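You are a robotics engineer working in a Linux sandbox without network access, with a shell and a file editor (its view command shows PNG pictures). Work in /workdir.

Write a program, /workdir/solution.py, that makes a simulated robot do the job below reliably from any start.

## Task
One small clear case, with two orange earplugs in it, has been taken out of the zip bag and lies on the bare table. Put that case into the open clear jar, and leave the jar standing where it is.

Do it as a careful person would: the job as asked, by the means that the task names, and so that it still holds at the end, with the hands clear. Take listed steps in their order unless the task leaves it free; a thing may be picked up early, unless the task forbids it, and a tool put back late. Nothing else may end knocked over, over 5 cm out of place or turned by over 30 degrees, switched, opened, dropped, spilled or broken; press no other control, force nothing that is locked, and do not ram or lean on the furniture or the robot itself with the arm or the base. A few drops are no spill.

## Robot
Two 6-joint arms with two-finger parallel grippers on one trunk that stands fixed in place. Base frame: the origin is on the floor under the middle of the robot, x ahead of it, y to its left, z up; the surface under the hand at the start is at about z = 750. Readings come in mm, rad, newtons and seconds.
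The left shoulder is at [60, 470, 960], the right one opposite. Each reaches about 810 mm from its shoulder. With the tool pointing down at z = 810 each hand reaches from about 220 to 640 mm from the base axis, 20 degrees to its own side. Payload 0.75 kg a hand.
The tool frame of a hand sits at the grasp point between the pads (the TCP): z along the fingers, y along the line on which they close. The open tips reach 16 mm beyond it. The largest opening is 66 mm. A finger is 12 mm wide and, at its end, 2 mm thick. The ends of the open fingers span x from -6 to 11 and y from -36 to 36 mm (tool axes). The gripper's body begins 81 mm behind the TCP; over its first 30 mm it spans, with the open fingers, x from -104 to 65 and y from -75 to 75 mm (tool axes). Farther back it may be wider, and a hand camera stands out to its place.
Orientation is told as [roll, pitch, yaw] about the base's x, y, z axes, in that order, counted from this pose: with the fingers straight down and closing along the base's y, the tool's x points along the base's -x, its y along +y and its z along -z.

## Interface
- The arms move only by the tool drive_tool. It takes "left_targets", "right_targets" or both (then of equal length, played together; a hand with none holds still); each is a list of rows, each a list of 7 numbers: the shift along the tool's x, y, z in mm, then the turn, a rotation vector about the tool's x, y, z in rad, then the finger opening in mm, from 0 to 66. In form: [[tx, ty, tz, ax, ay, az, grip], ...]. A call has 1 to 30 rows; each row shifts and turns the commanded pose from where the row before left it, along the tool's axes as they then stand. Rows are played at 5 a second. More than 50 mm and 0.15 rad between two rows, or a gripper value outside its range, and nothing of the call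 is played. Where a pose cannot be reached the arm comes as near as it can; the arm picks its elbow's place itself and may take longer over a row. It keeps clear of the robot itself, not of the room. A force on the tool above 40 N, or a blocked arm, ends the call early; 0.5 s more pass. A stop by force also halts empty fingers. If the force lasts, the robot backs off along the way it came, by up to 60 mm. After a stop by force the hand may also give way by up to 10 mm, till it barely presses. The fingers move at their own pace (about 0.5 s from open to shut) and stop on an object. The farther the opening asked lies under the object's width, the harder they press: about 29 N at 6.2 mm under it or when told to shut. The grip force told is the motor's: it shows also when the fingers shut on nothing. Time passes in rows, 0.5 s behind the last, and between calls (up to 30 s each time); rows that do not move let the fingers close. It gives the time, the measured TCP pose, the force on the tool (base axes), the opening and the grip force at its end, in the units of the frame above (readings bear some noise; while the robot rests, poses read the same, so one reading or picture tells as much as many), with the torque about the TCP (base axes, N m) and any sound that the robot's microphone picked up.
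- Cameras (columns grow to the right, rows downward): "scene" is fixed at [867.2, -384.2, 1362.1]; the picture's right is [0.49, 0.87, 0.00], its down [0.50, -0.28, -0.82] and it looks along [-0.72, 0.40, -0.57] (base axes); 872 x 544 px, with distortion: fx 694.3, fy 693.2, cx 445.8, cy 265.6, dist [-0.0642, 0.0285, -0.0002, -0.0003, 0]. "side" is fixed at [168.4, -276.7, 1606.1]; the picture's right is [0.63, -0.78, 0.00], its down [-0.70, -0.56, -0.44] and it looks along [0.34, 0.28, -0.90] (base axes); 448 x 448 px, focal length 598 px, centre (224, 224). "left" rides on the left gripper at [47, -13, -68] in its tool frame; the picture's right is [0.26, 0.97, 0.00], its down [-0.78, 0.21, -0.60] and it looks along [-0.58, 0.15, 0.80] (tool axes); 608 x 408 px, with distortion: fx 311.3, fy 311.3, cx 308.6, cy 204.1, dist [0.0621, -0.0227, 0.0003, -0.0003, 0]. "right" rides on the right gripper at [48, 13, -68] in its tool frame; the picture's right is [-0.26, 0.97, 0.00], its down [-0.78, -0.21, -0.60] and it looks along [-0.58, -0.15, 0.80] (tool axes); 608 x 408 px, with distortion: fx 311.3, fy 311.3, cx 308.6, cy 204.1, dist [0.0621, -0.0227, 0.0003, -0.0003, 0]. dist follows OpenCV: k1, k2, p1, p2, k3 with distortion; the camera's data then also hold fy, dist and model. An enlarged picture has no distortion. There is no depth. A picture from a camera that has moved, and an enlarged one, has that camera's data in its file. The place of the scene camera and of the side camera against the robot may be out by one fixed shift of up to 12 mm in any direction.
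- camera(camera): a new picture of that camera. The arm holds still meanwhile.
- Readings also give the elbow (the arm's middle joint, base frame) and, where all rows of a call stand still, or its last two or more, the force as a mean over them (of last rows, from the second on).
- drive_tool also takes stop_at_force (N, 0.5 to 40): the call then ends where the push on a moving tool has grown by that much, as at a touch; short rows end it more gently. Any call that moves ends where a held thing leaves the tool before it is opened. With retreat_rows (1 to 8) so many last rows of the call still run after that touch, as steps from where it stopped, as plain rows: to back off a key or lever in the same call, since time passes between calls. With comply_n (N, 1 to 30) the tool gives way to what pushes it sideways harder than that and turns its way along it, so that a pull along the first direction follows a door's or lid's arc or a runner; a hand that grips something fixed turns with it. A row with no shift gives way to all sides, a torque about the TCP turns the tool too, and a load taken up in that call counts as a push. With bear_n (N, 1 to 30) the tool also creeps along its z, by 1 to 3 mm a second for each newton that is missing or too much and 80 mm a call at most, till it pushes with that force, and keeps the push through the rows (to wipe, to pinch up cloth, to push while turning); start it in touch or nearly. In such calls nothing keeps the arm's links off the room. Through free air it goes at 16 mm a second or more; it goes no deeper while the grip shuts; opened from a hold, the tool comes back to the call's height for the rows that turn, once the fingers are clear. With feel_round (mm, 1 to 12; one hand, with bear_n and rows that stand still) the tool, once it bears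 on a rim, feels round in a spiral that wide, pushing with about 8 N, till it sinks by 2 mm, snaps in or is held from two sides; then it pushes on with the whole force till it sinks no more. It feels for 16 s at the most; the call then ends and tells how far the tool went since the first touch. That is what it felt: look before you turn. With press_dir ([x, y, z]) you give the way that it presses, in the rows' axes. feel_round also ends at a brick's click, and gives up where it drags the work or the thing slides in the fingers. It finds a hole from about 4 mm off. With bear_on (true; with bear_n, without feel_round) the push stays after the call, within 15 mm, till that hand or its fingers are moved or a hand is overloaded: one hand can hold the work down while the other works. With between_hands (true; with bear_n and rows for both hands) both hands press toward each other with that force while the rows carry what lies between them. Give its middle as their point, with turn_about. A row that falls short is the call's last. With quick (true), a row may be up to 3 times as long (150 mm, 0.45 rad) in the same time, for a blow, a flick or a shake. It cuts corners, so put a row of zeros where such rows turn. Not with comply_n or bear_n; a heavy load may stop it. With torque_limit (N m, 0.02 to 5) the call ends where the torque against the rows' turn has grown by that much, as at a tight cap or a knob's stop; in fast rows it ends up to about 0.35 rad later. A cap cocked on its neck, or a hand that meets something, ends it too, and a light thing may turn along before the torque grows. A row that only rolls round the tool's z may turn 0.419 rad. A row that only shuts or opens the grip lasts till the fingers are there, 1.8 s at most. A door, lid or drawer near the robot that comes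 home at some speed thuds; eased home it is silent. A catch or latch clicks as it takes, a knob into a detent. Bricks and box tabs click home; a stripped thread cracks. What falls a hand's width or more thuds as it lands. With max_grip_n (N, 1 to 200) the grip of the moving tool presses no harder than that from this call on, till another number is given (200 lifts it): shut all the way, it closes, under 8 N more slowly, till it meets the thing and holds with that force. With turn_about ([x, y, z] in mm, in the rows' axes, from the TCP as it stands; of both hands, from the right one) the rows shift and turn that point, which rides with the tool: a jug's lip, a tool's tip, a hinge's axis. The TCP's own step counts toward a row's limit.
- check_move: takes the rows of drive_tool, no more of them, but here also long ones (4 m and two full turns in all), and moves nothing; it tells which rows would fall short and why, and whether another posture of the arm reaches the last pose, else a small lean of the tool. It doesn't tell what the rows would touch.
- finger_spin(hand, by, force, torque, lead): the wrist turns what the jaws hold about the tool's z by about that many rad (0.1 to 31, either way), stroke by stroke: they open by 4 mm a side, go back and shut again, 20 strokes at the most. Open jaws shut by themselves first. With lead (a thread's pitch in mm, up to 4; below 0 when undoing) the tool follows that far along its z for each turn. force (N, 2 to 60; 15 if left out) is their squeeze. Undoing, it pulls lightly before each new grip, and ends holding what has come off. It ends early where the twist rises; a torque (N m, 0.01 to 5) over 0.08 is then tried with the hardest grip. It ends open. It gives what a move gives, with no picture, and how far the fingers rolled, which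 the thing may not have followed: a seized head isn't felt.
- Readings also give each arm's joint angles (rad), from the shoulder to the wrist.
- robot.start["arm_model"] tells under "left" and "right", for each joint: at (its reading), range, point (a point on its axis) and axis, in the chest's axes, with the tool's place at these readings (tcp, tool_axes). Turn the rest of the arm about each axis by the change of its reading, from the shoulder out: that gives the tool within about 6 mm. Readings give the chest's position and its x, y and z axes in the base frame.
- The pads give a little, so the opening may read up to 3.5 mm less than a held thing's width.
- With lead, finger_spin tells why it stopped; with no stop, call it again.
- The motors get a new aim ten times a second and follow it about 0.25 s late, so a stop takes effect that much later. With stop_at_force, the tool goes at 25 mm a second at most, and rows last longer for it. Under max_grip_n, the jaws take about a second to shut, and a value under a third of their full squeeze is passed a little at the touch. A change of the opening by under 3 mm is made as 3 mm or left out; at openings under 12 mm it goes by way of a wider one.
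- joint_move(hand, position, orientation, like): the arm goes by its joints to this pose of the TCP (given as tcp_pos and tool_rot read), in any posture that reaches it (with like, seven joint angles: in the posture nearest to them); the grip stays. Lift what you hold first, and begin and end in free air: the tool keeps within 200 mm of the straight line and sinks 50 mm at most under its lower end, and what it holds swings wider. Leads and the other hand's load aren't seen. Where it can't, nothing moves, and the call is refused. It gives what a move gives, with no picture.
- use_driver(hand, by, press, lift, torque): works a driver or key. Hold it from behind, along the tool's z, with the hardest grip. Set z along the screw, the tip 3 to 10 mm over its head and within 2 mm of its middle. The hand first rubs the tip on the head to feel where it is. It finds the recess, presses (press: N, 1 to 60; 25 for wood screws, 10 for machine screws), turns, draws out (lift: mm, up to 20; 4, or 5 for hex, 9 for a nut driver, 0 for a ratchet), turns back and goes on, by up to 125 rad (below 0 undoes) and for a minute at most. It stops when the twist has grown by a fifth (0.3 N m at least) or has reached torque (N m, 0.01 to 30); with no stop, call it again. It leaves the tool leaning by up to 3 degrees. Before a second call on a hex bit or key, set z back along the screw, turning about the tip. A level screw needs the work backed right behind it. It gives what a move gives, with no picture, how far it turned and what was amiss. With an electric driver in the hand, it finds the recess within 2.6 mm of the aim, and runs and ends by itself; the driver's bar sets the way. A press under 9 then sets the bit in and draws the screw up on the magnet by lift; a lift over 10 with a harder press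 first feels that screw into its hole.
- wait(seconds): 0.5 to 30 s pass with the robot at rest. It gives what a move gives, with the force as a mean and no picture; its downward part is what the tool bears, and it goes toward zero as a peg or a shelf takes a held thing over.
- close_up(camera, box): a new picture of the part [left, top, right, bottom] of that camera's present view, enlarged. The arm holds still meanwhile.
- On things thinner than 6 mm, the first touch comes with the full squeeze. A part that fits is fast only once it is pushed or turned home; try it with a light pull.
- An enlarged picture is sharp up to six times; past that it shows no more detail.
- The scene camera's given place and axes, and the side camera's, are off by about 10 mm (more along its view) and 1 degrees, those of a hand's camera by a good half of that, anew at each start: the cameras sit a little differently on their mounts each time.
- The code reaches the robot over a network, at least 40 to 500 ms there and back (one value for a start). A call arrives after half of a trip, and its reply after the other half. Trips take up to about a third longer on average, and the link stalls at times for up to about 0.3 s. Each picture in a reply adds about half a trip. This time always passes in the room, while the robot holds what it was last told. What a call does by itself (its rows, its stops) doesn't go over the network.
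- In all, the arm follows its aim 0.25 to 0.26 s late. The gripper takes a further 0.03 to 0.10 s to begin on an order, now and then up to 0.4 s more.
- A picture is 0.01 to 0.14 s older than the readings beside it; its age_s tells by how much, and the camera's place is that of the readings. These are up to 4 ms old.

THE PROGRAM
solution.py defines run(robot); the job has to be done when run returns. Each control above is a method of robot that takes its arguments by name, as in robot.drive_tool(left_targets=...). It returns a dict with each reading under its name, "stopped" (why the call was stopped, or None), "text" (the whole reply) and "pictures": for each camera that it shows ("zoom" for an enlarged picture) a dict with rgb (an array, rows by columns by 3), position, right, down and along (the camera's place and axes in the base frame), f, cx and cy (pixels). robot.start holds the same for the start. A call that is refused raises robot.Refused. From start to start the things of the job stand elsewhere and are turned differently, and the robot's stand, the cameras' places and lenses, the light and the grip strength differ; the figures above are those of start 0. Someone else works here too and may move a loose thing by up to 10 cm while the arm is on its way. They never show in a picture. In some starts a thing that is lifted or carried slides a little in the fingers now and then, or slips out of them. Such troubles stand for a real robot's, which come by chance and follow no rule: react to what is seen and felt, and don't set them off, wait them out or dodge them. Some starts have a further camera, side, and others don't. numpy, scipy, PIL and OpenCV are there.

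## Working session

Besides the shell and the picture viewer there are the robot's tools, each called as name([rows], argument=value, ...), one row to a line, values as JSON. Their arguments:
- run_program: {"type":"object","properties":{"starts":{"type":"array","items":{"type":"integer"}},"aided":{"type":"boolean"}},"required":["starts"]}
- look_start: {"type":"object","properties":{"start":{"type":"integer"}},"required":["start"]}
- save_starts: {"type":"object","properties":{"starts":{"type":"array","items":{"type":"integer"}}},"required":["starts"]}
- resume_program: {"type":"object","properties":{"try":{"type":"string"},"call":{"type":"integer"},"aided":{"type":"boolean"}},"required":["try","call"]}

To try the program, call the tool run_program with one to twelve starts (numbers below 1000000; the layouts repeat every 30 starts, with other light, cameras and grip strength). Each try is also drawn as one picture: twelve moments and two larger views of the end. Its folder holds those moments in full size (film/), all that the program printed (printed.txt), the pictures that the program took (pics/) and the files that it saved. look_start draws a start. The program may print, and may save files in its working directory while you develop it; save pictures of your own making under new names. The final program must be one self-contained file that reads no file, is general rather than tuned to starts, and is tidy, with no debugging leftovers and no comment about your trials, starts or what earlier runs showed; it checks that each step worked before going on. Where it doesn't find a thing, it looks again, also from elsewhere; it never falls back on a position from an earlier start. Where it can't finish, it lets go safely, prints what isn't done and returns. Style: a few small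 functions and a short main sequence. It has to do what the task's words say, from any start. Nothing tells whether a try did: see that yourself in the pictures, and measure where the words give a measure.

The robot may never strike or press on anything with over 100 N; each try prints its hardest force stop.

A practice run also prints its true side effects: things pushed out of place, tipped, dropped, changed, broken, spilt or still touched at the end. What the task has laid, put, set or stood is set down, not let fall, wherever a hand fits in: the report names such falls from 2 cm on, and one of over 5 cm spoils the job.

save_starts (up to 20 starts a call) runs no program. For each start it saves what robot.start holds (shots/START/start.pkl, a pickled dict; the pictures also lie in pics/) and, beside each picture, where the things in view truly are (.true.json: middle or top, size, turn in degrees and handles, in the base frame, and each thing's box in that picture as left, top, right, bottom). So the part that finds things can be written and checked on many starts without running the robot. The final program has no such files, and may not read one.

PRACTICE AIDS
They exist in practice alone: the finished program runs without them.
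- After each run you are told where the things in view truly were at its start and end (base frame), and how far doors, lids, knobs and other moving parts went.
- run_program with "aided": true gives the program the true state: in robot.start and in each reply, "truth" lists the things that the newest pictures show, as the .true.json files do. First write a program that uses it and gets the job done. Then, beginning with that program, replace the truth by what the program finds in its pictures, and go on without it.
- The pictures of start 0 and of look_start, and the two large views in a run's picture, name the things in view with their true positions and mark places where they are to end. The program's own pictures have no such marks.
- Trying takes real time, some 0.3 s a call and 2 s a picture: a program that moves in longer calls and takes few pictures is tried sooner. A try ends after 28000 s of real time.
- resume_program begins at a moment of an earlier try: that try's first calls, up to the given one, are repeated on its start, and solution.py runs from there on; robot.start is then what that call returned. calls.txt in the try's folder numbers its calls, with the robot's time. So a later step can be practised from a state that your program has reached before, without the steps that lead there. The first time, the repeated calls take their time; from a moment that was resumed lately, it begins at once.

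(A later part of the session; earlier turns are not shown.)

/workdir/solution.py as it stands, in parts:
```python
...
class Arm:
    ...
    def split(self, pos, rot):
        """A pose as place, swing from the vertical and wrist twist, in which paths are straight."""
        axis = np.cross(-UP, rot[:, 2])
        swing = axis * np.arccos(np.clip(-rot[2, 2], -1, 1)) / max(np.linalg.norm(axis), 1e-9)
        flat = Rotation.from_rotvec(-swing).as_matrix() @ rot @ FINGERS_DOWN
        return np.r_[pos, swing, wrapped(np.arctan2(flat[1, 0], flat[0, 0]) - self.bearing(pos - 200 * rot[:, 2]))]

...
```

run_program(starts=[8029,8019])

```text
start 8029: the program ran to its end; ended at 83 s after 45 calls; force stops 0; side effects: none; picture: runs/023_start8029/film.png
truly, at the start (base frame, mm): earplug case middle [530.0, -188.0, 755.0], turned -14.0 degrees; knobbed jar middle [605.0, -48.0, 800.0], turned -160.0 degrees; jar lid middle [450.0, 110.0, 772.0], turned 180.0 degrees; case lid middle [553.0, 342.0, 769.0], turned to -0.0 degrees (shut 0.0, open 170.0); spare case middle [553.0, 342.0, 759.0], turned -96.0 degrees; case lid middle [530.0, -188.0, 765.0], turned to -0.0 degrees (shut 0.0, open 170.0); earplug middle [523.0, -187.0, 757.0], turned -101.0 degrees; case lid middle [605.0, 335.0, 769.0], turned to -0.0 degrees (shut 0.0, open 170.0); earplug middle [537.0, -189.0, 757.0], turned 79.0 degrees; spare case middle [605.0, 335.0, 759.0], turned -87.0 degrees
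truly, at the end (base frame, mm): earplug case middle [598.0, -34.0, 757.0], turned -4.0 degrees; knobbed jar middle [604.0, -48.0, 800.0], turned -159.0 degrees; case lid middle [553.0, 342.0, 769.0], turned to -0.0 degrees (shut 0.0, open 170.0); case lid middle [554.0, 422.0, 769.0], turned to -0.0 degrees (shut 0.0, open 170.0); spare case middle [553.0, 342.0, 759.0], turned -96.0 degrees; spare case middle [554.0, 422.0, 759.0], turned -83.0 degrees; sorting tray middle [580.0, 380.0, 761.0], turned -88.0 degrees; case lid middle [605.0, 335.0, 769.0], turned to -0.0 degrees (shut 0.0, open 170.0); case lid middle [607.0, 418.0, 769.0], turned to -0.0 degrees (shut 0.0, open 170.0); jar lid middle [450.0, 110.0, 772.0], turned 180.0 degrees; spare case middle [605.0, 335.0, 759.0], turned -87.0 degrees; spare case middle [607.0, 418.0, 759.0], turned -92.0 degrees
truly, parts that move: case lid turns from 0 (shut) to 170 (open) degrees: -0 at the start, -0 to -0 on the way, -0 at the end; case lid turns from 0 (shut) to 170 (open) degrees: -0 at the start, -0 to -0 on the way, -0 at the end; case lid turns from 0 (shut) to 170 (open) degrees: -0 at the start, -0 to -0 on the way, -0 at the end; case lid turns from 0 (shut) to 170 (open) degrees: -0 at the start, -0 to -0 on the way, -0 at the end; case lid turns from 0 (shut) to 170 (open) degrees: -0 at the start, -0 to -0 on the way, -0 at the end; case lid turns from 0 (shut) to 170 (open) degrees: -0 at the start, -0 to -0 on the way, -0 at the end; case lid turns from 0 (shut) to 170 (open) degrees: -0 at the start, -0 to -0 on the way, -0 at the end; case lid turns from 0 (shut) to 170 (open) degrees: -0 at the start, -0 to -0 on the way, -0 at the end
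The case is in the jar.

start 8019: the program ran to its end; ended at 79 s after 40 calls; force stops 0; side effects: none; picture: runs/023_start8019/film.png
truly, at the start (base frame, mm): earplug case middle [405.0, -71.0, 755.0], turned -164.0 degrees; knobbed jar middle [505.0, -48.0, 800.0], turned -160.0 degrees; case lid middle [405.0, -71.0, 765.0], turned to -0.0 degrees (shut 0.0, open 170.0); jar lid middle [350.0, 110.0, 772.0], turned 180.0 degrees; earplug middle [399.0, -74.0, 757.0], turned -71.0 degrees; earplug middle [411.0, -68.0, 757.0], turned 109.0 degrees; case lid middle [596.0, -50.0, 784.0], turned to -0.0 degrees (shut 0.0, open 170.0); earplug middle [589.0, -52.0, 775.0], turned -80.0 degrees; earplug case middle [596.0, -50.0, 773.0], turned -172.0 degrees; case lid middle [594.0, -13.0, 784.0], turned to -0.0 degrees (shut 0.0, open 170.0); earplug middle [602.0, -49.0, 775.0], turned 101.0 degrees; earplug middle [595.0, -20.0, 775.0], turned 3.0 degrees; case lid middle [595.0, -46.0, 766.0], turned to -0.0 degrees (shut 0.0, open 170.0); earplug middle [596.0, -53.0, 758.0], turned 3.0 degrees; earplug middle [593.0, -6.0, 775.0], turned -177.0 degrees; earplug case middle [594.0, -13.0, 773.0], turned -90.0 degrees
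truly, at the end (base frame, mm): earplug case middle [506.0, -47.0, 757.0], turned -162.0 degrees; knobbed jar middle [505.0, -48.0, 800.0], turned -160.0 degrees; case lid middle [453.0, 342.0, 769.0], turned to -0.0 degrees (shut 0.0, open 170.0); case lid middle [454.0, 422.0, 769.0], turned to -0.0 degrees (shut 0.0, open 170.0); spare case middle [453.0, 342.0, 759.0], turned -96.0 degrees; spare case middle [454.0, 422.0, 759.0], turned -83.0 degrees; sorting tray middle [480.0, 380.0, 761.0], turned -88.0 degrees; case lid middle [505.0, 335.0, 769.0], turned to -0.0 degrees (shut 0.0, open 170.0); spare case middle [505.0, 335.0, 759.0], turned -87.0 degrees; jar lid middle [350.0, 110.0, 772.0], turned 180.0 degrees
truly, parts that move: case lid turns from 0 (shut) to 170 (open) degrees: -0 at the start, -0 to -0 on the way, -0 at the end; case lid turns from 0 (shut) to 170 (open) degrees: -0 at the start, -0 to -0 on the way, -0 at the end; case lid turns from 0 (shut) to 170 (open) degrees: -0 at the start, -0 to -0 on the way, -0 at the end; case lid turns from 0 (shut) to 170 (open) degrees: -0 at the start, -0 to -0 on the way, -0 at the end; case lid turns from 0 (shut) to 170 (open) degrees: -0 at the start, -0 to -0 on the way, -0 at the end; case lid turns from 0 (shut) to 170 (open) degrees: -0 at the start, -0 to -0 on the way, -0 at the end; case lid turns from 0 (shut) to 170 (open) degrees: -0 at the start, -0 to -0 on the way, -0 at the end; case lid turns from 0 (shut) to 170 (open) degrees: -0 at the start, -0 to -0 on the way, -0 at the end
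The case is in the jar.
```

View /workdir/runs/023_start8029/film.png

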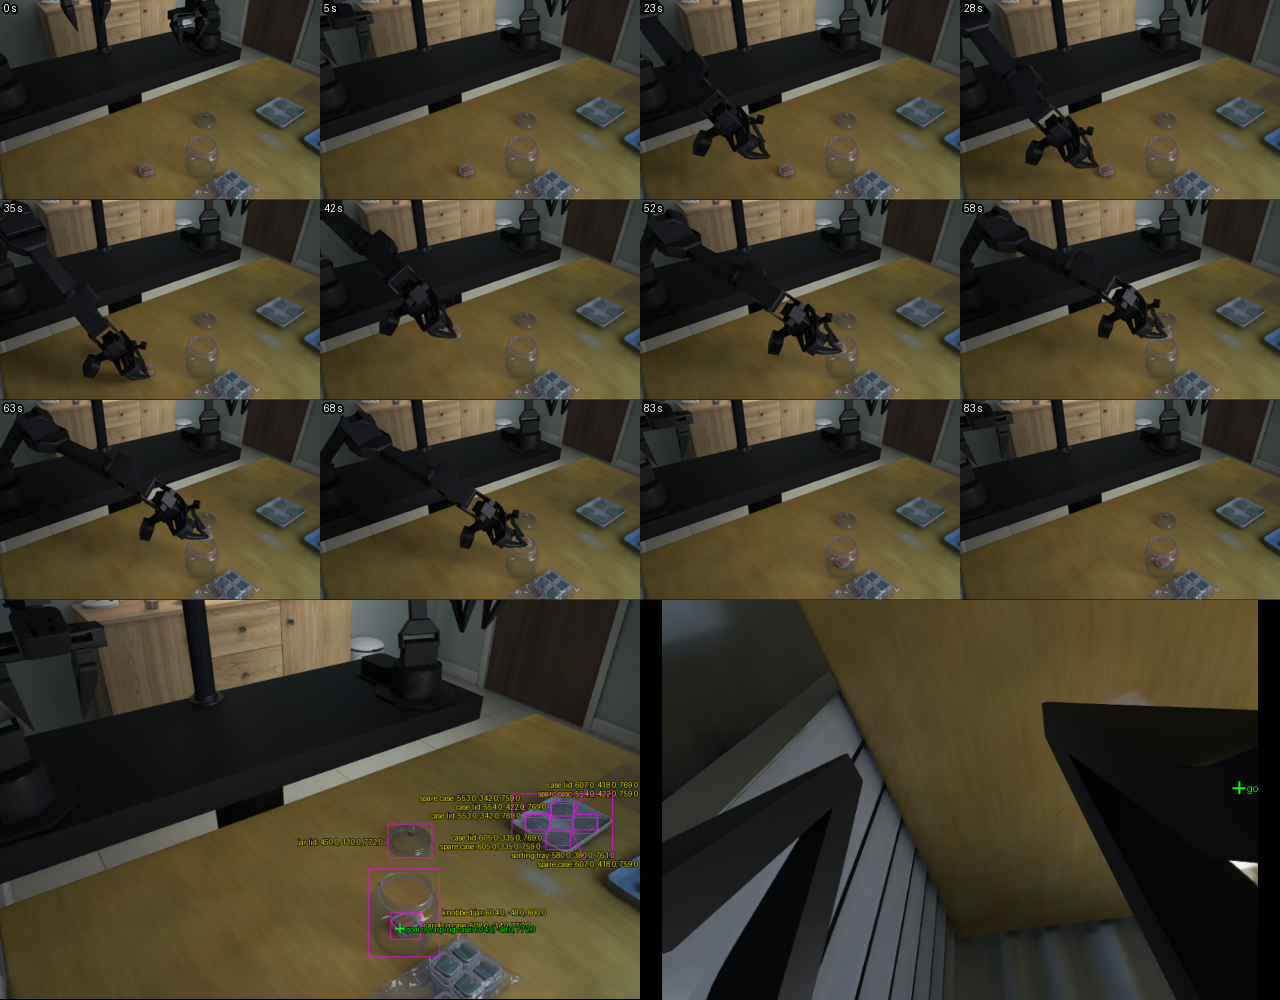

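run_program(starts=[8039,8044,8055,8098,8112,8146,8184,8195,8246,8250,8282,8317])

```text
start 8039: the program ran to its end; ended at 85 s after 41 calls; force stops 0; side effects: none; picture: runs/024_start8039/film.png
truly, at the start (base frame, mm): earplug case middle [537.0, -151.0, 755.0], turned 124.0 degrees; knobbed jar middle [605.0, -48.0, 800.0], turned -160.0 degrees; jar lid middle [450.0, 110.0, 772.0], turned 180.0 degrees; case lid middle [537.0, -151.0, 765.0], turned to -0.0 degrees (shut 0.0, open 170.0); earplug middle [532.0, -146.0, 757.0], turned -143.0 degrees; earplug middle [541.0, -156.0, 757.0], turned 37.0 degrees
truly, at the end (base frame, mm): earplug case middle [588.0, -41.0, 769.0], turned 37.0 degrees; knobbed jar middle [605.0, -48.0, 800.0], turned -160.0 degrees; case lid middle [553.0, 342.0, 769.0], turned to -0.0 degrees (shut 0.0, open 170.0); case lid middle [554.0, 422.0, 769.0], turned to -0.0 degrees (shut 0.0, open 170.0); spare case middle [553.0, 342.0, 759.0], turned -96.0 degrees; spare case middle [554.0, 422.0, 759.0], turned -83.0 degrees; sorting tray middle [580.0, 380.0, 761.0], turned -88.0 degrees; case lid middle [605.0, 335.0, 769.0], turned to -0.0 degrees (shut 0.0, open 170.0); case lid middle [607.0, 418.0, 769.0], turned to -0.0 degrees (shut 0.0, open 170.0); jar lid middle [450.0, 110.0, 772.0], turned 180.0 degrees; spare case middle [605.0, 335.0, 759.0], turned -87.0 degrees; spare case middle [607.0, 418.0, 759.0], turned -92.0 degrees
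truly, parts that move: case lid turns from 0 (shut) to 170 (open) degrees: -0 at the start, -0 to -0 on the way, -0 at the end; case lid turns from 0 (shut) to 170 (open) degrees: -0 at the start, -0 to -0 on the way, -0 at the end; case lid turns from 0 (shut) to 170 (open) degrees: -0 at the start, -0 to -0 on the way, -0 at the end; case lid turns from 0 (shut) to 170 (open) degrees: -0 at the start, -0 to -0 on the way, -0 at the end; case lid turns from 0 (shut) to 170 (open) degrees: -0 at the start, -0 to -0 on the way, -0 at the end; case lid turns from 0 (shut) to 170 (open) degrees: -0 at the start, -0 to -0 on the way, -0 at the end; case lid turns from 0 (shut) to 170 (open) degrees: -0 at the start, -0 to -0 on the way, -0 at the end; case lid turns from 0 (shut) to 170 (open) degrees: -0 at the start, -0 to -0 on the way, -0 at the end
The case is in the jar.

start 8044: the program ran to its end; ended at 100 s after 50 calls; force stops 0; side effects: none; picture: runs/024_start8044/film.png
truly, at the start (base frame, mm): earplug case middle [450.0, -207.0, 755.0], turned 147.0 degrees; knobbed jar middle [555.0, -48.0, 800.0], turned -160.0 degrees; jar lid middle [400.0, 110.0, 772.0], turned 180.0 degrees; case lid middle [450.0, -207.0, 765.0], turned to -0.0 degrees (shut 0.0, open 170.0); earplug middle [444.0, -204.0, 757.0], turned -120.0 degrees; earplug middle [456.0, -210.0, 757.0], turned 60.0 degrees; case lid middle [644.0, -13.0, 784.0], turned to -0.0 degrees (shut 0.0, open 170.0); earplug middle [643.0, -6.0, 775.0], turned -177.0 degrees; earplug middle [645.0, -20.0, 775.0], turned 3.0 degrees; earplug case middle [644.0, -13.0, 773.0], turned -90.0 degrees; case lid middle [646.0, -50.0, 784.0], turned to -0.0 degrees (shut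 0.0, open 170.0); earplug middle [639.0, -52.0, 775.0], turned -80.0 degrees; earplug middle [636.0, -11.0, 758.0], turned -81.0 degrees; case lid middle [644.0, -9.0, 766.0], turned to -0.0 degrees (shut 0.0, open 170.0); case lid middle [503.0, 342.0, 769.0], turned to -0.0 degrees (shut 0.0, open 170.0); earplug case middle [646.0, -50.0, 773.0], turned -172.0 degrees
truly, at the end (base frame, mm): earplug case middle [549.0, -41.0, 757.0], turned 161.0 degrees; knobbed jar middle [555.0, -48.0, 800.0], turned -160.0 degrees; case lid middle [503.0, 342.0, 769.0], turned to -0.0 degrees (shut 0.0, open 170.0); spare case middle [503.0, 342.0, 759.0], turned -96.0 degrees; sorting tray middle [530.0, 380.0, 761.0], turned -88.0 degrees; case lid middle [555.0, 335.0, 769.0], turned to -0.0 degrees (shut 0.0, open 170.0); case lid middle [557.0, 418.0, 769.0], turned to -0.0 degrees (shut 0.0, open 170.0); spare case middle [555.0, 335.0, 759.0], turned -87.0 degrees; spare case middle [557.0, 418.0, 759.0], turned -92.0 degrees; jar lid middle [400.0, 110.0, 772.0], turned 180.0 degrees
truly, parts that move: case lid turns from 0 (shut) to 170 (open) degrees: -0 at the start, -0 to -0 on the way, -0 at the end; case lid turns from 0 (shut) to 170 (open) degrees: -0 at the start, -0 to -0 on the way, -0 at the end; case lid turns from 0 (shut) to 170 (open) degrees: -0 at the start, -0 to -0 on the way, -0 at the end; case lid turns from 0 (shut) to 170 (open) degrees: -0 at the start, -0 to -0 on the way, -0 at the end; case lid turns from 0 (shut) to 170 (open) degrees: -0 at the start, -0 to -0 on the way, -0 at the end; case lid turns from 0 (shut) to 170 (open) degrees: -0 at the start, -0 to -0 on the way, -0 at the end; case lid turns from 0 (shut) to 170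 (open) degrees: -0 at the start, -0 to -0 on the way, -0 at the end; case lid turns from 0 (shut) to 170 (open) degrees: -0 at the start, -0 to -0 on the way, -0 at the end
The case is in the jar.

start 8055: the program ran to its end; ended at 98 s after 43 calls; force stops 0; side effects: none; picture: runs/024_start8055/film.png
truly, at the start (base frame, mm): earplug case middle [428.0, -104.0, 755.0], turned 17.0 degrees; knobbed jar middle [555.0, -48.0, 800.0], turned -160.0 degrees; jar lid middle [400.0, 110.0, 772.0], turned 180.0 degrees; case lid middle [428.0, -104.0, 765.0], turned to -0.0 degrees (shut 0.0, open 170.0); earplug middle [422.0, -107.0, 757.0], turned -69.0 degrees; earplug middle [434.0, -101.0, 757.0], turned 110.0 degrees
truly, at the end (base frame, mm): earplug case middle [553.0, -46.0, 757.0], turned 17.0 degrees; knobbed jar middle [555.0, -48.0, 800.0], turned -160.0 degrees; case lid middle [503.0, 342.0, 769.0], turned to -0.0 degrees (shut 0.0, open 170.0); spare case middle [503.0, 342.0, 759.0], turned -96.0 degrees; sorting tray middle [530.0, 380.0, 761.0], turned -88.0 degrees; case lid middle [555.0, 335.0, 769.0], turned to -0.0 degrees (shut 0.0, open 170.0); case lid middle [557.0, 418.0, 769.0], turned to -0.0 degrees (shut 0.0, open 170.0); spare case middle [555.0, 335.0, 759.0], turned -87.0 degrees; spare case middle [557.0, 418.0, 759.0], turned -92.0 degrees; jar lid middle [400.0, 110.0, 772.0], turned 180.0 degrees
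truly, parts that move: case lid turns from 0 (shut) to 170 (open) degrees: -0 at the start, -0 to -0 on the way, -0 at the end; case lid turns from 0 (shut) to 170 (open) degrees: -0 at the start, -0 to -0 on the way, -0 at the end; case lid turns from 0 (shut) to 170 (open) degrees: -0 at the start, -0 to -0 on the way, -0 at the end; case lid turns from 0 (shut) to 170 (open) degrees: -0 at the start, -0 to -0 on the way, -0 at the end; case lid turns from 0 (shut) to 170 (open) degrees: -0 at the start, -0 to -0 on the way, -0 at the end; case lid turns from 0 (shut) to 170 (open) degrees: -0 at the start, -0 to -0 on the way, -0 at the end; case lid turns from 0 (shut) to 170 (open) degrees: -0 at the start, -0 to -0 on the way, -0 at the end; case lid turns from 0 (shut) to 170 (open) degrees: -0 at the start, -0 to -0 on the way, -0 at the end
The case is in the jar.

start 8098: the program ran to its end; ended at 77 s after 39 calls; force stops 0; side effects: none; picture: runs/024_start8098/film.png
truly, at the start (base frame, mm): earplug case middle [426.0, -232.0, 755.0], turned -100.0 degrees; knobbed jar middle [555.0, -98.0, 800.0], turned -160.0 degrees; jar lid middle [400.0, 60.0, 772.0], turned 180.0 degrees; case lid middle [426.0, -232.0, 765.0], turned to -0.0 degrees (shut 0.0, open 170.0); earplug middle [426.0, -225.0, 757.0], turned 173.0 degrees; earplug middle [426.0, -239.0, 757.0], turned -7.0 degrees; case lid middle [644.0, -63.0, 784.0], turned to -0.0 degrees (shut 0.0, open 170.0); case lid middle [503.0, 292.0, 769.0], turned to -0.0 degrees (shut 0.0, open 170.0); earplug middle [643.0, -56.0, 775.0], turned -177.0 degrees; earplug middle [645.0, -70.0, 775.0], turned 3.0 degrees; earplug case middle [644.0, -63.0, 773.0],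 turned -90.0 degrees; case lid middle [644.0, -59.0, 766.0], turned to -0.0 degrees (shut 0.0, open 170.0); earplug middle [636.0, -61.0, 758.0], turned -81.0 degrees; spare case middle [503.0, 292.0, 759.0], turned -96.0 degrees; case lid middle [646.0, -100.0, 784.0], turned to -0.0 degrees (shut 0.0, open 170.0); earplug middle [639.0, -102.0, 775.0], turned -80.0 degrees
truly, at the end (base frame, mm): earplug case middle [558.0, -98.0, 757.0], turned -72.0 degrees; knobbed jar middle [555.0, -98.0, 800.0], turned -160.0 degrees; case lid middle [504.0, 372.0, 769.0], turned to -0.0 degrees (shut 0.0, open 170.0); case lid middle [503.0, 292.0, 769.0], turned to -0.0 degrees (shut 0.0, open 170.0); spare case middle [504.0, 372.0, 759.0], turned -83.0 degrees; spare case middle [503.0, 292.0, 759.0], turned -96.0 degrees; sorting tray middle [530.0, 330.0, 761.0], turned -88.0 degrees; case lid middle [555.0, 285.0, 769.0], turned to -0.0 degrees (shut 0.0, open 170.0); spare case middle [555.0, 285.0, 759.0], turned -87.0 degrees
truly, parts that move: case lid turns from 0 (shut) to 170 (open) degrees: -0 at the start, -0 to -0 on the way, -0 at the end; case lid turns from 0 (shut) to 170 (open) degrees: -0 at the start, -0 to -0 on the way, -0 at the end; case lid turns from 0 (shut) to 170 (open) degrees: -0 at the start, -0 to -0 on the way, -0 at the end; case lid turns from 0 (shut) to 170 (open) degrees: -0 at the start, -0 to -0 on the way, -0 at the end; case lid turns from 0 (shut) to 170 (open) degrees: -0 at the start, -0 to -0 on the way, -0 at the end; case lid turns from 0 (shut) to 170 (open) degrees: -0 at the start, -0 to -0 on the way, -0 at the end; case lid turns from 0 (shut) to 170 (open) degrees: -0 at the start, -0 to -0 on the way, -0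 at the end; case lid turns from 0 (shut) to 170 (open) degrees: -0 at the start, -0 to -0 on the way, -0 at the end
The case is in the jar.

start 8112: the program ran to its end; ended at 91 s after 42 calls; force stops 0; side effects: none; picture: runs/024_start8112/film.png
truly, at the start (base frame, mm): earplug case middle [392.0, -74.0, 755.0], turned -133.0 degrees; knobbed jar middle [505.0, -48.0, 800.0], turned -160.0 degrees; jar lid middle [350.0, 110.0, 772.0], turned 180.0 degrees; case lid middle [392.0, -74.0, 765.0], turned to -0.0 degrees (shut 0.0, open 170.0); earplug middle [396.0, -69.0, 757.0], turned 140.0 degrees; earplug middle [388.0, -80.0, 757.0], turned -40.0 degrees; case lid middle [594.0, -13.0, 784.0], turned to -0.0 degrees (shut 0.0, open 170.0); earplug middle [593.0, -6.0, 775.0], turned -177.0 degrees; earplug middle [595.0, -19.0, 775.0], turned 3.0 degrees; earplug case middle [594.0, -13.0, 773.0], turned -90.0 degrees; case lid middle [596.0, -50.0, 784.0], turned to -0.0 degrees (shut 0.0, open 170.0); earplug middle [589.0, -52.0, 775.0], turned -79.0 degrees; case lid middle [594.0, -9.0, 766.0], turned to -0.0 degrees (shut 0.0, open 170.0); earplug middle [586.0, -11.0, 758.0], turned -81.0 degrees; case lid middle [453.0, 342.0, 769.0], turned to -0.0 degrees (shut 0.0, open 170.0); earplug case middle [596.0, -50.0, 773.0], turned -172.0 degrees
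truly, at the end (base frame, mm): earplug case middle [506.0, -47.0, 757.0], turned -71.0 degrees; knobbed jar middle [505.0, -48.0, 800.0], turned -160.0 degrees; case lid middle [454.0, 422.0, 769.0], turned to -0.0 degrees (shut 0.0, open 170.0); case lid middle [453.0, 342.0, 769.0], turned to -0.0 degrees (shut 0.0, open 170.0); spare case middle [454.0, 422.0, 759.0], turned -83.0 degrees; spare case middle [453.0, 342.0, 759.0], turned -96.0 degrees; sorting tray middle [480.0, 380.0, 761.0], turned -88.0 degrees; case lid middle [507.0, 418.0, 769.0], turned to -0.0 degrees (shut 0.0, open 170.0); case lid middle [505.0, 335.0, 769.0], turned to -0.0 degrees (shut 0.0, open 170.0); spare case middle [507.0, 418.0, 759.0], turned -92.0 degrees; spare case middle [505.0, 335.0, 759.0], turned -87.0 degrees; jar lid middle [350.0, 110.0, 772.0], turned 180.0 degrees
truly, parts that move: case lid turns from 0 (shut) to 170 (open) degrees: -0 at the start, -0 to -0 on the way, -0 at the end; case lid turns from 0 (shut) to 170 (open) degrees: -0 at the start, -0 to -0 on the way, -0 at the end; case lid turns from 0 (shut) to 170 (open) degrees: -0 at the start, -0 to -0 on the way, -0 at the end; case lid turns from 0 (shut) to 170 (open) degrees: -0 at the start, -0 to -0 on the way, -0 at the end; case lid turns from 0 (shut) to 170 (open) degrees: -0 at the start, -0 to -0 on the way, -0 at the end; case lid turns from 0 (shut) to 170 (open) degrees: -0 at the start, -0 to -0 on the way, -0 at the end; case lid turns from 0 (shut) to 170 (open) degrees: -0 at the start, -0 to -0 on the way, -0 at the end; case lid turns from 0 (shut) to 170 (open) degrees: -0 at the start, -0 to -0 on the way, -0 at the end
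The case is in the jar.

start 8146: the program ran to its end; ended at 83 s after 40 calls; force stops 0; side effects: none; picture: runs/024_start8146/film.png
truly, at the start (base frame, mm): earplug case middle [393.0, -125.0, 755.0], turned -38.0 degrees; knobbed jar middle [505.0, -148.0, 800.0], turned -160.0 degrees; jar lid middle [350.0, 10.0, 772.0], turned 180.0 degrees; case lid middle [393.0, -125.0, 765.0], turned to -0.0 degrees (shut 0.0, open 170.0); earplug middle [387.0, -121.0, 757.0], turned -125.0 degrees; earplug middle [399.0, -129.0, 757.0], turned 55.0 degrees; case lid middle [453.0, 242.0, 769.0], turned to -0.0 degrees (shut 0.0, open 170.0); spare case middle [453.0, 242.0, 759.0], turned -96.0 degrees; case lid middle [505.0, 235.0, 769.0], turned to -0.0 degrees (shut 0.0, open 170.0); spare case middle [505.0, 235.0, 759.0], turned -87.0 degrees; case lid middle [596.0, -150.0, 784.0], turned to -0.0 degrees (shut 0.0, open 170.0); case lid middle [594.0, -113.0, 784.0], turned to -0.0 degrees (shut 0.0, open 170.0); earplug middle [589.0, -152.0, 775.0], turned -79.0 degrees; earplug middle [593.0, -106.0, 775.0], turned -177.0 degrees; earplug middle [595.0, -119.0, 775.0], turned 3.0 degrees; earplug case middle [594.0, -113.0, 773.0], turned -90.0 degrees
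truly, at the end (base frame, mm): earplug case middle [503.0, -147.0, 757.0], turned 14.0 degrees; knobbed jar middle [505.0, -148.0, 800.0], turned -160.0 degrees; case lid middle [454.0, 322.0, 769.0], turned to -0.0 degrees (shut 0.0, open 170.0); spare case middle [454.0, 322.0, 759.0], turned -83.0 degrees; case lid middle [453.0, 242.0, 769.0], turned to -0.0 degrees (shut 0.0, open 170.0); case lid middle [507.0, 318.0, 769.0], turned to -0.0 degrees (shut 0.0, open 170.0); spare case middle [453.0, 242.0, 759.0], turned -96.0 degrees; sorting tray middle [480.0, 280.0, 761.0], turned -88.0 degrees; spare case middle [507.0, 318.0, 759.0], turned -92.0 degrees; case lid middle [505.0, 235.0, 769.0], turned to -0.0 degrees (shut 0.0, open 170.0); spare case middle [505.0, 235.0, 759.0], turned -87.0 degrees; spare zip bag middle [477.0, 553.0, 751.0]; case lid middle [504.0, -147.0, 767.0], turned to -0.0 degrees (shut 0.0, open 170.0); earplug middle [497.0, -149.0, 759.0], turned -73.0 degrees; earplug middle [510.0, -145.0, 759.0], turned 107.0 degrees
truly, parts that move: case lid turns from 0 (shut) to 170 (open) degrees: -0 at the start, -0 to -0 on the way, -0 at the end; case lid turns from 0 (shut) to 170 (open) degrees: -0 at the start, -0 to -0 on the way, -0 at the end; case lid turns from 0 (shut) to 170 (open) degrees: -0 at the start, -0 to -0 on the way, -0 at the end; case lid turns from 0 (shut) to 170 (open) degrees: -0 at the start, -0 to -0 on the way, -0 at the end; case lid turns from 0 (shut) to 170 (open) degrees: -0 at the start, -0 to -0 on the way, -0 at the end; case lid turns from 0 (shut) to 170 (open) degrees: -0 at the start, -0 to -0 on the way, -0 at the end; case lid turns from 0 (shut) to 170 (open) degrees: -0 at the start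, -0 to -0 on the way, -0 at the end; case lid turns from 0 (shut) to 170 (open) degrees: -0 at the start, -0 to -0 on the way, -0 at the end
The case is in the jar.

start 8184: the program ran to its end; ended at 77 s after 41 calls; force stops 0; side effects: none; picture: runs/024_start8184/film.png
truly, at the start (base frame, mm): earplug case middle [402.0, -36.0, 755.0], turned -149.0 degrees; knobbed jar middle [505.0, -48.0, 800.0], turned -160.0 degrees; jar lid middle [350.0, 110.0, 772.0], turned 180.0 degrees; case lid middle [402.0, -36.0, 765.0], turned to -0.0 degrees (shut 0.0, open 170.0); earplug middle [397.0, -40.0, 757.0], turned -56.0 degrees; earplug middle [407.0, -32.0, 757.0], turned 124.0 degrees; case lid middle [453.0, 342.0, 769.0], turned to -0.0 degrees (shut 0.0, open 170.0)
truly, at the end (base frame, mm): earplug case middle [506.0, -46.0, 757.0], turned -161.0 degrees; knobbed jar middle [505.0, -48.0, 800.0], turned -160.0 degrees; case lid middle [453.0, 342.0, 769.0], turned to -0.0 degrees (shut 0.0, open 170.0); spare case middle [453.0, 342.0, 759.0], turned -96.0 degrees; sorting tray middle [480.0, 380.0, 761.0], turned -88.0 degrees; case lid middle [505.0, 335.0, 769.0], turned to -0.0 degrees (shut 0.0, open 170.0); spare case middle [505.0, 335.0, 759.0], turned -87.0 degrees; jar lid middle [350.0, 110.0, 772.0], turned 180.0 degrees
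truly, parts that move: case lid turns from 0 (shut) to 170 (open) degrees: -0 at the start, -0 to -0 on the way, -0 at the end; case lid turns from 0 (shut) to 170 (open) degrees: -0 at the start, -0 to -0 on the way, -0 at the end; case lid turns from 0 (shut) to 170 (open) degrees: -0 at the start, -0 to -0 on the way, -0 at the end; case lid turns from 0 (shut) to 170 (open) degrees: -0 at the start, -0 to -0 on the way, -0 at the end; case lid turns from 0 (shut) to 170 (open) degrees: -0 at the start, -0 to -0 on the way, -0 at the end; case lid turns from 0 (shut) to 170 (open) degrees: -0 at the start, -0 to -0 on the way, -0 at the end; case lid turns from 0 (shut) to 170 (open) degrees: -0 at the start, -0 to -0 on the way, -0 at the end; case lid turns from 0 (shut) to 170 (open) degrees: -0 at the start, -0 to -0 on the way, -0 at the end
The case is in the jar.

start 8195: the program ran to its end; ended at 96 s after 43 calls; force stops 0; side effects: none; picture: runs/024_start8195/film.png
truly, at the start (base frame, mm): earplug case middle [461.0, -208.0, 755.0], turned -70.0 degrees; knobbed jar middle [505.0, -98.0, 800.0], turned -160.0 degrees; jar lid middle [350.0, 60.0, 772.0], turned 180.0 degrees; case lid middle [461.0, -208.0, 765.0], turned to -0.0 degrees (shut 0.0, open 170.0); earplug middle [464.0, -214.0, 757.0], turned 23.0 degrees; earplug middle [458.0, -202.0, 757.0], turned -157.0 degrees; case lid middle [453.0, 292.0, 769.0], turned to -0.0 degrees (shut 0.0, open 170.0); case lid middle [594.0, -63.0, 784.0], turned to -0.0 degrees (shut 0.0, open 170.0); spare case middle [453.0, 292.0, 759.0], turned -96.0 degrees; earplug middle [593.0, -56.0, 775.0], turned -177.0 degrees; case lid middle [505.0, 285.0, 769.0],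 turned to -0.0 degrees (shut 0.0, open 170.0); earplug middle [595.0, -70.0, 775.0], turned 3.0 degrees; earplug case middle [594.0, -63.0, 773.0], turned -90.0 degrees; case lid middle [594.0, -59.0, 766.0], turned to -0.0 degrees (shut 0.0, open 170.0); earplug middle [586.0, -61.0, 758.0], turned -81.0 degrees; spare case middle [505.0, 285.0, 759.0], turned -87.0 degrees
truly, at the end (base frame, mm): earplug case middle [505.0, -97.0, 757.0], turned -119.0 degrees; knobbed jar middle [505.0, -98.0, 800.0], turned -160.0 degrees; case lid middle [454.0, 372.0, 769.0], turned to -0.0 degrees (shut 0.0, open 170.0); spare case middle [454.0, 372.0, 759.0], turned -83.0 degrees; case lid middle [453.0, 292.0, 769.0], turned to -0.0 degrees (shut 0.0, open 170.0); spare case middle [453.0, 292.0, 759.0], turned -96.0 degrees; case lid middle [507.0, 368.0, 769.0], turned to -0.0 degrees (shut 0.0, open 170.0); sorting tray middle [480.0, 330.0, 761.0], turned -88.0 degrees; spare case middle [507.0, 368.0, 759.0], turned -92.0 degrees; case lid middle [505.0, 285.0, 769.0], turned to -0.0 degrees (shut 0.0, open 170.0); spare case middle [505.0, 285.0, 759.0], turned -87.0 degrees; spare zip bag middle [477.0, 603.0, 751.0]
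truly, parts that move: case lid turns from 0 (shut) to 170 (open) degrees: -0 at the start, -0 to -0 on the way, -0 at the end; case lid turns from 0 (shut) to 170 (open) degrees: -0 at the start, -0 to -0 on the way, -0 at the end; case lid turns from 0 (shut) to 170 (open) degrees: -0 at the start, -0 to -0 on the way, -0 at the end; case lid turns from 0 (shut) to 170 (open) degrees: -0 at the start, -0 to -0 on the way, -0 at the end; case lid turns from 0 (shut) to 170 (open) degrees: -0 at the start, -0 to -0 on the way, -0 at the end; case lid turns from 0 (shut) to 170 (open) degrees: -0 at the start, -0 to -0 on the way, -0 at the end; case lid turns from 0 (shut) to 170 (open) degrees: -0 at the start, -0 to -0 on the way, -0 at the end; case lid turns from 0 (shut) to 170 (open) degrees: -0 at the start, -0 to -0 on the way, -0 at the end
The case is in the jar.

start 8246: the program ran to its end; ended at 96 s after 44 calls; force stops 0; side effects: none; picture: runs/024_start8246/film.png
truly, at the start (base frame, mm): earplug case middle [493.0, -158.0, 755.0], turned -20.0 degrees; knobbed jar middle [505.0, -48.0, 800.0], turned -160.0 degrees; jar lid middle [350.0, 110.0, 772.0], turned 180.0 degrees; case lid middle [493.0, -158.0, 765.0], turned to -0.0 degrees (shut 0.0, open 170.0); earplug middle [486.0, -157.0, 757.0], turned -107.0 degrees; earplug middle [500.0, -160.0, 757.0], turned 73.0 degrees; case lid middle [594.0, -13.0, 784.0], turned to -0.0 degrees (shut 0.0, open 170.0); earplug middle [593.0, -6.0, 775.0], turned -177.0 degrees; earplug middle [595.0, -20.0, 775.0], turned 3.0 degrees; case lid middle [596.0, -50.0, 784.0], turned to -0.0 degrees (shut 0.0, open 170.0); earplug middle [589.0, -52.0, 775.0], turned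 -80.0 degrees; earplug case middle [594.0, -13.0, 773.0], turned -90.0 degrees; case lid middle [594.0, -9.0, 766.0], turned to -0.0 degrees (shut 0.0, open 170.0); earplug middle [586.0, -11.0, 758.0], turned -81.0 degrees; earplug case middle [596.0, -50.0, 773.0], turned -172.0 degrees; earplug middle [602.0, -49.0, 775.0], turned 101.0 degrees
truly, at the end (base frame, mm): earplug case middle [507.0, -46.0, 757.0], turned -22.0 degrees; knobbed jar middle [505.0, -48.0, 800.0], turned -160.0 degrees; case lid middle [453.0, 342.0, 769.0], turned to -0.0 degrees (shut 0.0, open 170.0); case lid middle [454.0, 422.0, 769.0], turned to -0.0 degrees (shut 0.0, open 170.0); spare case middle [453.0, 342.0, 759.0], turned -96.0 degrees; spare case middle [454.0, 422.0, 759.0], turned -83.0 degrees; sorting tray middle [480.0, 380.0, 761.0], turned -88.0 degrees; case lid middle [507.0, 418.0, 769.0], turned to -0.0 degrees (shut 0.0, open 170.0); case lid middle [505.0, 335.0, 769.0], turned to -0.0 degrees (shut 0.0, open 170.0); spare case middle [507.0, 418.0, 759.0], turned -92.0 degrees; spare case middle [505.0, 335.0, 759.0], turned -87.0 degrees; jar lid middle [350.0, 110.0, 772.0], turned 180.0 degrees
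truly, parts that move: case lid turns from 0 (shut) to 170 (open) degrees: -0 at the start, -0 to -0 on the way, -0 at the end; case lid turns from 0 (shut) to 170 (open) degrees: -0 at the start, -0 to -0 on the way, -0 at the end; case lid turns from 0 (shut) to 170 (open) degrees: -0 at the start, -0 to -0 on the way, -0 at the end; case lid turns from 0 (shut) to 170 (open) degrees: -0 at the start, -0 to -0 on the way, -0 at the end; case lid turns from 0 (shut) to 170 (open) degrees: -0 at the start, -0 to -0 on the way, -0 at the end; case lid turns from 0 (shut) to 170 (open) degrees: -0 at the start, -0 to -0 on the way, -0 at the end; case lid turns from 0 (shut) to 170 (open) degrees: -0 at the start, -0 to -0 on the way, -0 at the end; case lid turns from 0 (shut) to 170 (open) degrees: -0 at the start, -0 to -0 on the way, -0 at the end
The case is in the jar.

start 8250: the program ran to its end; ended at 92 s after 48 calls; force stops 0; side effects: none; picture: runs/024_start8250/film.png
truly, at the start (base frame, mm): earplug case middle [414.0, -200.0, 755.0], turned 169.0 degrees; knobbed jar middle [505.0, -48.0, 800.0], turned -160.0 degrees; jar lid middle [350.0, 110.0, 772.0], turned 180.0 degrees; case lid middle [414.0, -200.0, 765.0], turned to -0.0 degrees (shut 0.0, open 170.0); earplug middle [407.0, -200.0, 757.0], turned -98.0 degrees; earplug middle [421.0, -201.0, 757.0], turned 82.0 degrees; case lid middle [594.0, -13.0, 784.0], turned to -0.0 degrees (shut 0.0, open 170.0); earplug middle [593.0, -6.0, 775.0], turned -177.0 degrees; earplug middle [595.0, -20.0, 775.0], turned 3.0 degrees; case lid middle [596.0, -50.0, 784.0], turned to -0.0 degrees (shut 0.0, open 170.0); earplug middle [589.0, -52.0, 775.0], turned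 -80.0 degrees; earplug case middle [594.0, -13.0, 773.0], turned -90.0 degrees; earplug middle [586.0, -11.0, 758.0], turned -81.0 degrees; case lid middle [594.0, -9.0, 766.0], turned to -0.0 degrees (shut 0.0, open 170.0); earplug case middle [596.0, -50.0, 773.0], turned -172.0 degrees; earplug middle [602.0, -49.0, 775.0], turned 101.0 degrees
truly, at the end (base frame, mm): earplug case middle [499.0, -35.0, 757.0], turned 160.0 degrees; knobbed jar middle [505.0, -48.0, 800.0], turned -160.0 degrees; case lid middle [453.0, 342.0, 769.0], turned to -0.0 degrees (shut 0.0, open 170.0); case lid middle [454.0, 422.0, 769.0], turned to -0.0 degrees (shut 0.0, open 170.0); spare case middle [453.0, 342.0, 759.0], turned -96.0 degrees; spare case middle [454.0, 422.0, 759.0], turned -83.0 degrees; sorting tray middle [480.0, 380.0, 761.0], turned -88.0 degrees; case lid middle [507.0, 418.0, 769.0], turned to -0.0 degrees (shut 0.0, open 170.0); case lid middle [505.0, 335.0, 769.0], turned to -0.0 degrees (shut 0.0, open 170.0); spare case middle [507.0, 418.0, 759.0], turned -92.0 degrees; spare case middle [505.0, 335.0, 759.0], turned -87.0 degrees; jar lid middle [350.0, 110.0, 772.0], turned 180.0 degrees
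truly, parts that move: case lid turns from 0 (shut) to 170 (open) degrees: -0 at the start, -0 to -0 on the way, -0 at the end; case lid turns from 0 (shut) to 170 (open) degrees: -0 at the start, -0 to -0 on the way, -0 at the end; case lid turns from 0 (shut) to 170 (open) degrees: -0 at the start, -0 to -0 on the way, -0 at the end; case lid turns from 0 (shut) to 170 (open) degrees: -0 at the start, -0 to -0 on the way, -0 at the end; case lid turns from 0 (shut) to 170 (open) degrees: -0 at the start, -0 to -0 on the way, -0 at the end; case lid turns from 0 (shut) to 170 (open) degrees: -0 at the start, -0 to -0 on the way, -0 at the end; case lid turns from 0 (shut) to 170 (open) degrees: -0 at the start, -0 to -0 on the way, -0 at the end; case lid turns from 0 (shut) to 170 (open) degrees: -0 at the start, -0 to -0 on the way, -0 at the end
The case is in the jar.

start 8282: the program ran to its end; ended at 87 s after 41 calls; force stops 0; side effects: none; picture: runs/024_start8282/film.png
truly, at the start (base frame, mm): earplug case middle [402.0, -210.0, 755.0], turned -133.0 degrees; knobbed jar middle [505.0, -48.0, 800.0], turned -160.0 degrees; case lid middle [402.0, -210.0, 765.0], turned to -0.0 degrees (shut 0.0, open 170.0); earplug middle [398.0, -216.0, 757.0], turned -40.0 degrees; earplug middle [406.0, -205.0, 757.0], turned 140.0 degrees; jar lid middle [350.0, 110.0, 772.0], turned 180.0 degrees; case lid middle [596.0, -50.0, 784.0], turned to -0.0 degrees (shut 0.0, open 170.0); earplug middle [589.0, -52.0, 775.0], turned -80.0 degrees; earplug case middle [596.0, -50.0, 773.0], turned -172.0 degrees; earplug middle [602.0, -49.0, 775.0], turned 101.0 degrees; case lid middle [633.0, -85.0, 766.0], turned to -0.0 degrees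 (shut 0.0, open 170.0); zip bag of cases middle [616.0, -67.0, 765.0]; earplug middle [627.0, -86.0, 758.0], turned -85.0 degrees; case lid middle [595.0, -46.0, 766.0], turned to -0.0 degrees (shut 0.0, open 170.0); earplug middle [596.0, -53.0, 758.0], turned 3.0 degrees; case lid middle [632.0, -50.0, 783.0], turned to -0.0 degrees (shut 0.0, open 170.0)
truly, at the end (base frame, mm): earplug case middle [507.0, -47.0, 757.0], turned -70.0 degrees; knobbed jar middle [505.0, -48.0, 800.0], turned -160.0 degrees; case lid middle [453.0, 342.0, 769.0], turned to -0.0 degrees (shut 0.0, open 170.0); case lid middle [454.0, 422.0, 769.0], turned to -0.0 degrees (shut 0.0, open 170.0); spare case middle [453.0, 342.0, 759.0], turned -96.0 degrees; spare case middle [454.0, 422.0, 759.0], turned -83.0 degrees; sorting tray middle [480.0, 380.0, 761.0], turned -88.0 degrees; case lid middle [505.0, 335.0, 769.0], turned to -0.0 degrees (shut 0.0, open 170.0); case lid middle [507.0, 418.0, 769.0], turned to -0.0 degrees (shut 0.0, open 170.0); spare case middle [505.0, 335.0, 759.0], turned -87.0 degrees; spare case middle [507.0, 418.0, 759.0], turned -92.0 degrees; jar lid middle [350.0, 110.0, 772.0], turned 180.0 degrees
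truly, parts that move: case lid turns from 0 (shut) to 170 (open) degrees: -0 at the start, -0 to -0 on the way, -0 at the end; case lid turns from 0 (shut) to 170 (open) degrees: -0 at the start, -0 to -0 on the way, -0 at the end; case lid turns from 0 (shut) to 170 (open) degrees: -0 at the start, -0 to -0 on the way, -0 at the end; case lid turns from 0 (shut) to 170 (open) degrees: -0 at the start, -0 to -0 on the way, -0 at the end; case lid turns from 0 (shut) to 170 (open) degrees: -0 at the start, -0 to -0 on the way, -0 at the end; case lid turns from 0 (shut) to 170 (open) degrees: -0 at the start, -0 to -0 on the way, -0 at the end; case lid turns from 0 (shut) to 170 (open) degrees: -0 at the start, -0 to -0 on the way, -0 at the end; case lid turns from 0 (shut) to 170 (open) degrees: -0 at the start, -0 to -0 on the way, -0 at the end
The case is in the jar.

start 8317: the program ran to its end; ended at 81 s after 41 calls; force stops 0; side effects: none; picture: runs/024_start8317/film.png
truly, at the start (base frame, mm): earplug case middle [426.0, -251.0, 755.0], turned 68.0 degrees; knobbed jar middle [505.0, -48.0, 800.0], turned -160.0 degrees; jar lid middle [350.0, 110.0, 772.0], turned 180.0 degrees; case lid middle [594.0, -13.0, 784.0], turned to -0.0 degrees (shut 0.0, open 170.0); earplug middle [593.0, -6.0, 775.0], turned -177.0 degrees; earplug middle [595.0, -20.0, 775.0], turned 3.0 degrees; earplug case middle [594.0, -13.0, 773.0], turned -90.0 degrees; case lid middle [596.0, -50.0, 784.0], turned to -0.0 degrees (shut 0.0, open 170.0); case lid middle [594.0, -9.0, 766.0], turned to -0.0 degrees (shut 0.0, open 170.0); earplug middle [589.0, -52.0, 775.0], turned -80.0 degrees; earplug middle [586.0, -11.0, 758.0], turned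 -81.0 degrees; earplug case middle [596.0, -50.0, 773.0], turned -172.0 degrees; earplug case middle [594.0, -10.0, 756.0], turned -174.0 degrees; earplug middle [602.0, -49.0, 775.0], turned 101.0 degrees; case lid middle [595.0, -46.0, 766.0], turned to -0.0 degrees (shut 0.0, open 170.0); earplug middle [600.0, -8.0, 758.0], turned 99.0 degrees
truly, at the end (base frame, mm): earplug case middle [509.0, -48.0, 757.0], turned 116.0 degrees; knobbed jar middle [505.0, -48.0, 800.0], turned -160.0 degrees; case lid middle [453.0, 342.0, 769.0], turned to -0.0 degrees (shut 0.0, open 170.0); case lid middle [454.0, 422.0, 769.0], turned to -0.0 degrees (shut 0.0, open 170.0); spare case middle [453.0, 342.0, 759.0], turned -96.0 degrees; spare case middle [454.0, 422.0, 759.0], turned -83.0 degrees; sorting tray middle [480.0, 380.0, 761.0], turned -88.0 degrees; case lid middle [507.0, 418.0, 769.0], turned to -0.0 degrees (shut 0.0, open 170.0); case lid middle [505.0, 335.0, 769.0], turned to -0.0 degrees (shut 0.0, open 170.0); spare case middle [507.0, 418.0, 759.0], turned -92.0 degrees; spare case middle [505.0, 335.0, 759.0], turned -87.0 degrees; jar lid middle [350.0, 110.0, 772.0], turned 180.0 degrees
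truly, parts that move: case lid turns from 0 (shut) to 170 (open) degrees: -0 at the start, -0 to -0 on the way, -0 at the end; case lid turns from 0 (shut) to 170 (open) degrees: -0 at the start, -0 to -0 on the way, -0 at the end; case lid turns from 0 (shut) to 170 (open) degrees: -0 at the start, -0 to -0 on the way, -0 at the end; case lid turns from 0 (shut) to 170 (open) degrees: -0 at the start, -0 to -0 on the way, -0 at the end; case lid turns from 0 (shut) to 170 (open) degrees: -0 at the start, -0 to -0 on the way, -0 at the end; case lid turns from 0 (shut) to 170 (open) degrees: -0 at the start, -0 to -0 on the way, -0 at the end; case lid turns from 0 (shut) to 170 (open) degrees: -0 at the start, -0 to -0 on the way, -0 at the end; case lid turns from 0 (shut) to 170 (open) degrees: -0 at the start, -0 to -0 on the way, -0 at the end
The case is in the jar.
```

```bash
cd /workdir/dev && cat > lastpics.py <<'EOF'
import sys, glob, re, json, numpy as np, cv2
sys.path.insert(0,'/workdir')
import solution as S
from PIL import Image, ImageDraw
tiles=[]
for pre in sys.argv[2:]:
    for d in sorted(glob.glob(f'/workdir/runs/{pre}*')):
        p = sorted(glob.glob(d+'/pics/*_right.png'))[-1]
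        im = Image.open(p).convert('RGB')
        a = np.array(im).astype(np.float32)
        red = cv2.GaussianBlur(np.log(a[...,0]+12)-np.log(a[...,1]+12),(0,0),5)
        red[a.sum(-1)<90]=0
        y,x = np.unravel_index(red.argmax(), red.shape)
        x=int(np.clip(x,70,a.shape[1]-70)); y=int(np.clip(y,70,a.shape[0]-70))
        t = im.crop((x-70,y-70,x+70,y+70)).resize((320,320),Image.LANCZOS)
        t = Image.fromarray(np.clip(np.array(t)*(200/np.percentile(np.array(t),99)),0,255).astype(np.uint8))
        ImageDraw.Draw(t).text((4,4),d.split('/')[-1],fill=(255,255,0))
        tiles.append(t)
n=len(tiles); c=5; r=(n+c-1)//c
M=Image.new('RGB',(320*c,320*r))
for i,t in enumerate(tiles): M.paste(t,(320*(i%c),320*(i//c)))
M.save(sys.argv[1])
EOF
python lastpics.py /workdir/dev/last024.png 023 024; ls /workdir/runs/024_start8039 /workdir/runs/024_start8039/pics; cat /workdir/runs/024_start8039/calls.txt | cut -c1-200
```

```text
/workdir/runs/024_start8039:
calls.txt
film
film.png
pics
printed.txt
solution.py

/workdir/runs/024_start8039/pics:
000_left.json
000_left.png
000_right.json
000_right.png
000_scene.json
000_scene.png
000_side.json
000_side.png
003_side.json
003_side.png
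005_side.json
005_side.png
008_right.json
008_right.png
009_side.json
009_side.png
013_right.json
013_right.png
017_right.json
017_right.png
025_right.json
025_right.png
031_right.json
031_right.png
040_right.json
040_right.png
045_right.json
045_right.png
051_right.json
051_right.png
1 2.9 s drive_tool
2 4.7 s drive_tool
3 5.0 s camera
4 7.7 s camera
5 15.6 s drive_tool
6 15.9 s camera
7 18.6 s camera
8 25.5 s drive_tool
9 27.5 s drive_tool
10 27.8 s camera
11 30.9 s drive_tool
12 32.9 s drive_tool
13 33.2 s camera
14 37.1 s drive_tool
15 39.1 s drive_tool
16 41.3 s drive_tool
17 43.9 s drive_tool
18 46.8 s drive_tool
19 47.1 s camera
20 50.6 s drive_tool
21 52.3 s drive_tool
22 53.9 s drive_tool
23 55.1 s drive_tool
24 55.4 s camera
25 58.1 s drive_tool
26 59.4 s drive_tool
27 60.5 s drive_tool
28 61.8 s drive_tool
29 63.0 s drive_tool
30 64.2 s drive_tool
31 64.5 s camera
32 66.7 s drive_tool
33 68.1 s drive_tool
34 69.3 s drive_tool
35 69.6 s camera
36 72.0 s drive_tool
37 73.5 s drive_tool
38 75.9 s drive_tool
39 77.3 s drive_tool
40 77.6 s camera
41 85.3 s drive_tool
```

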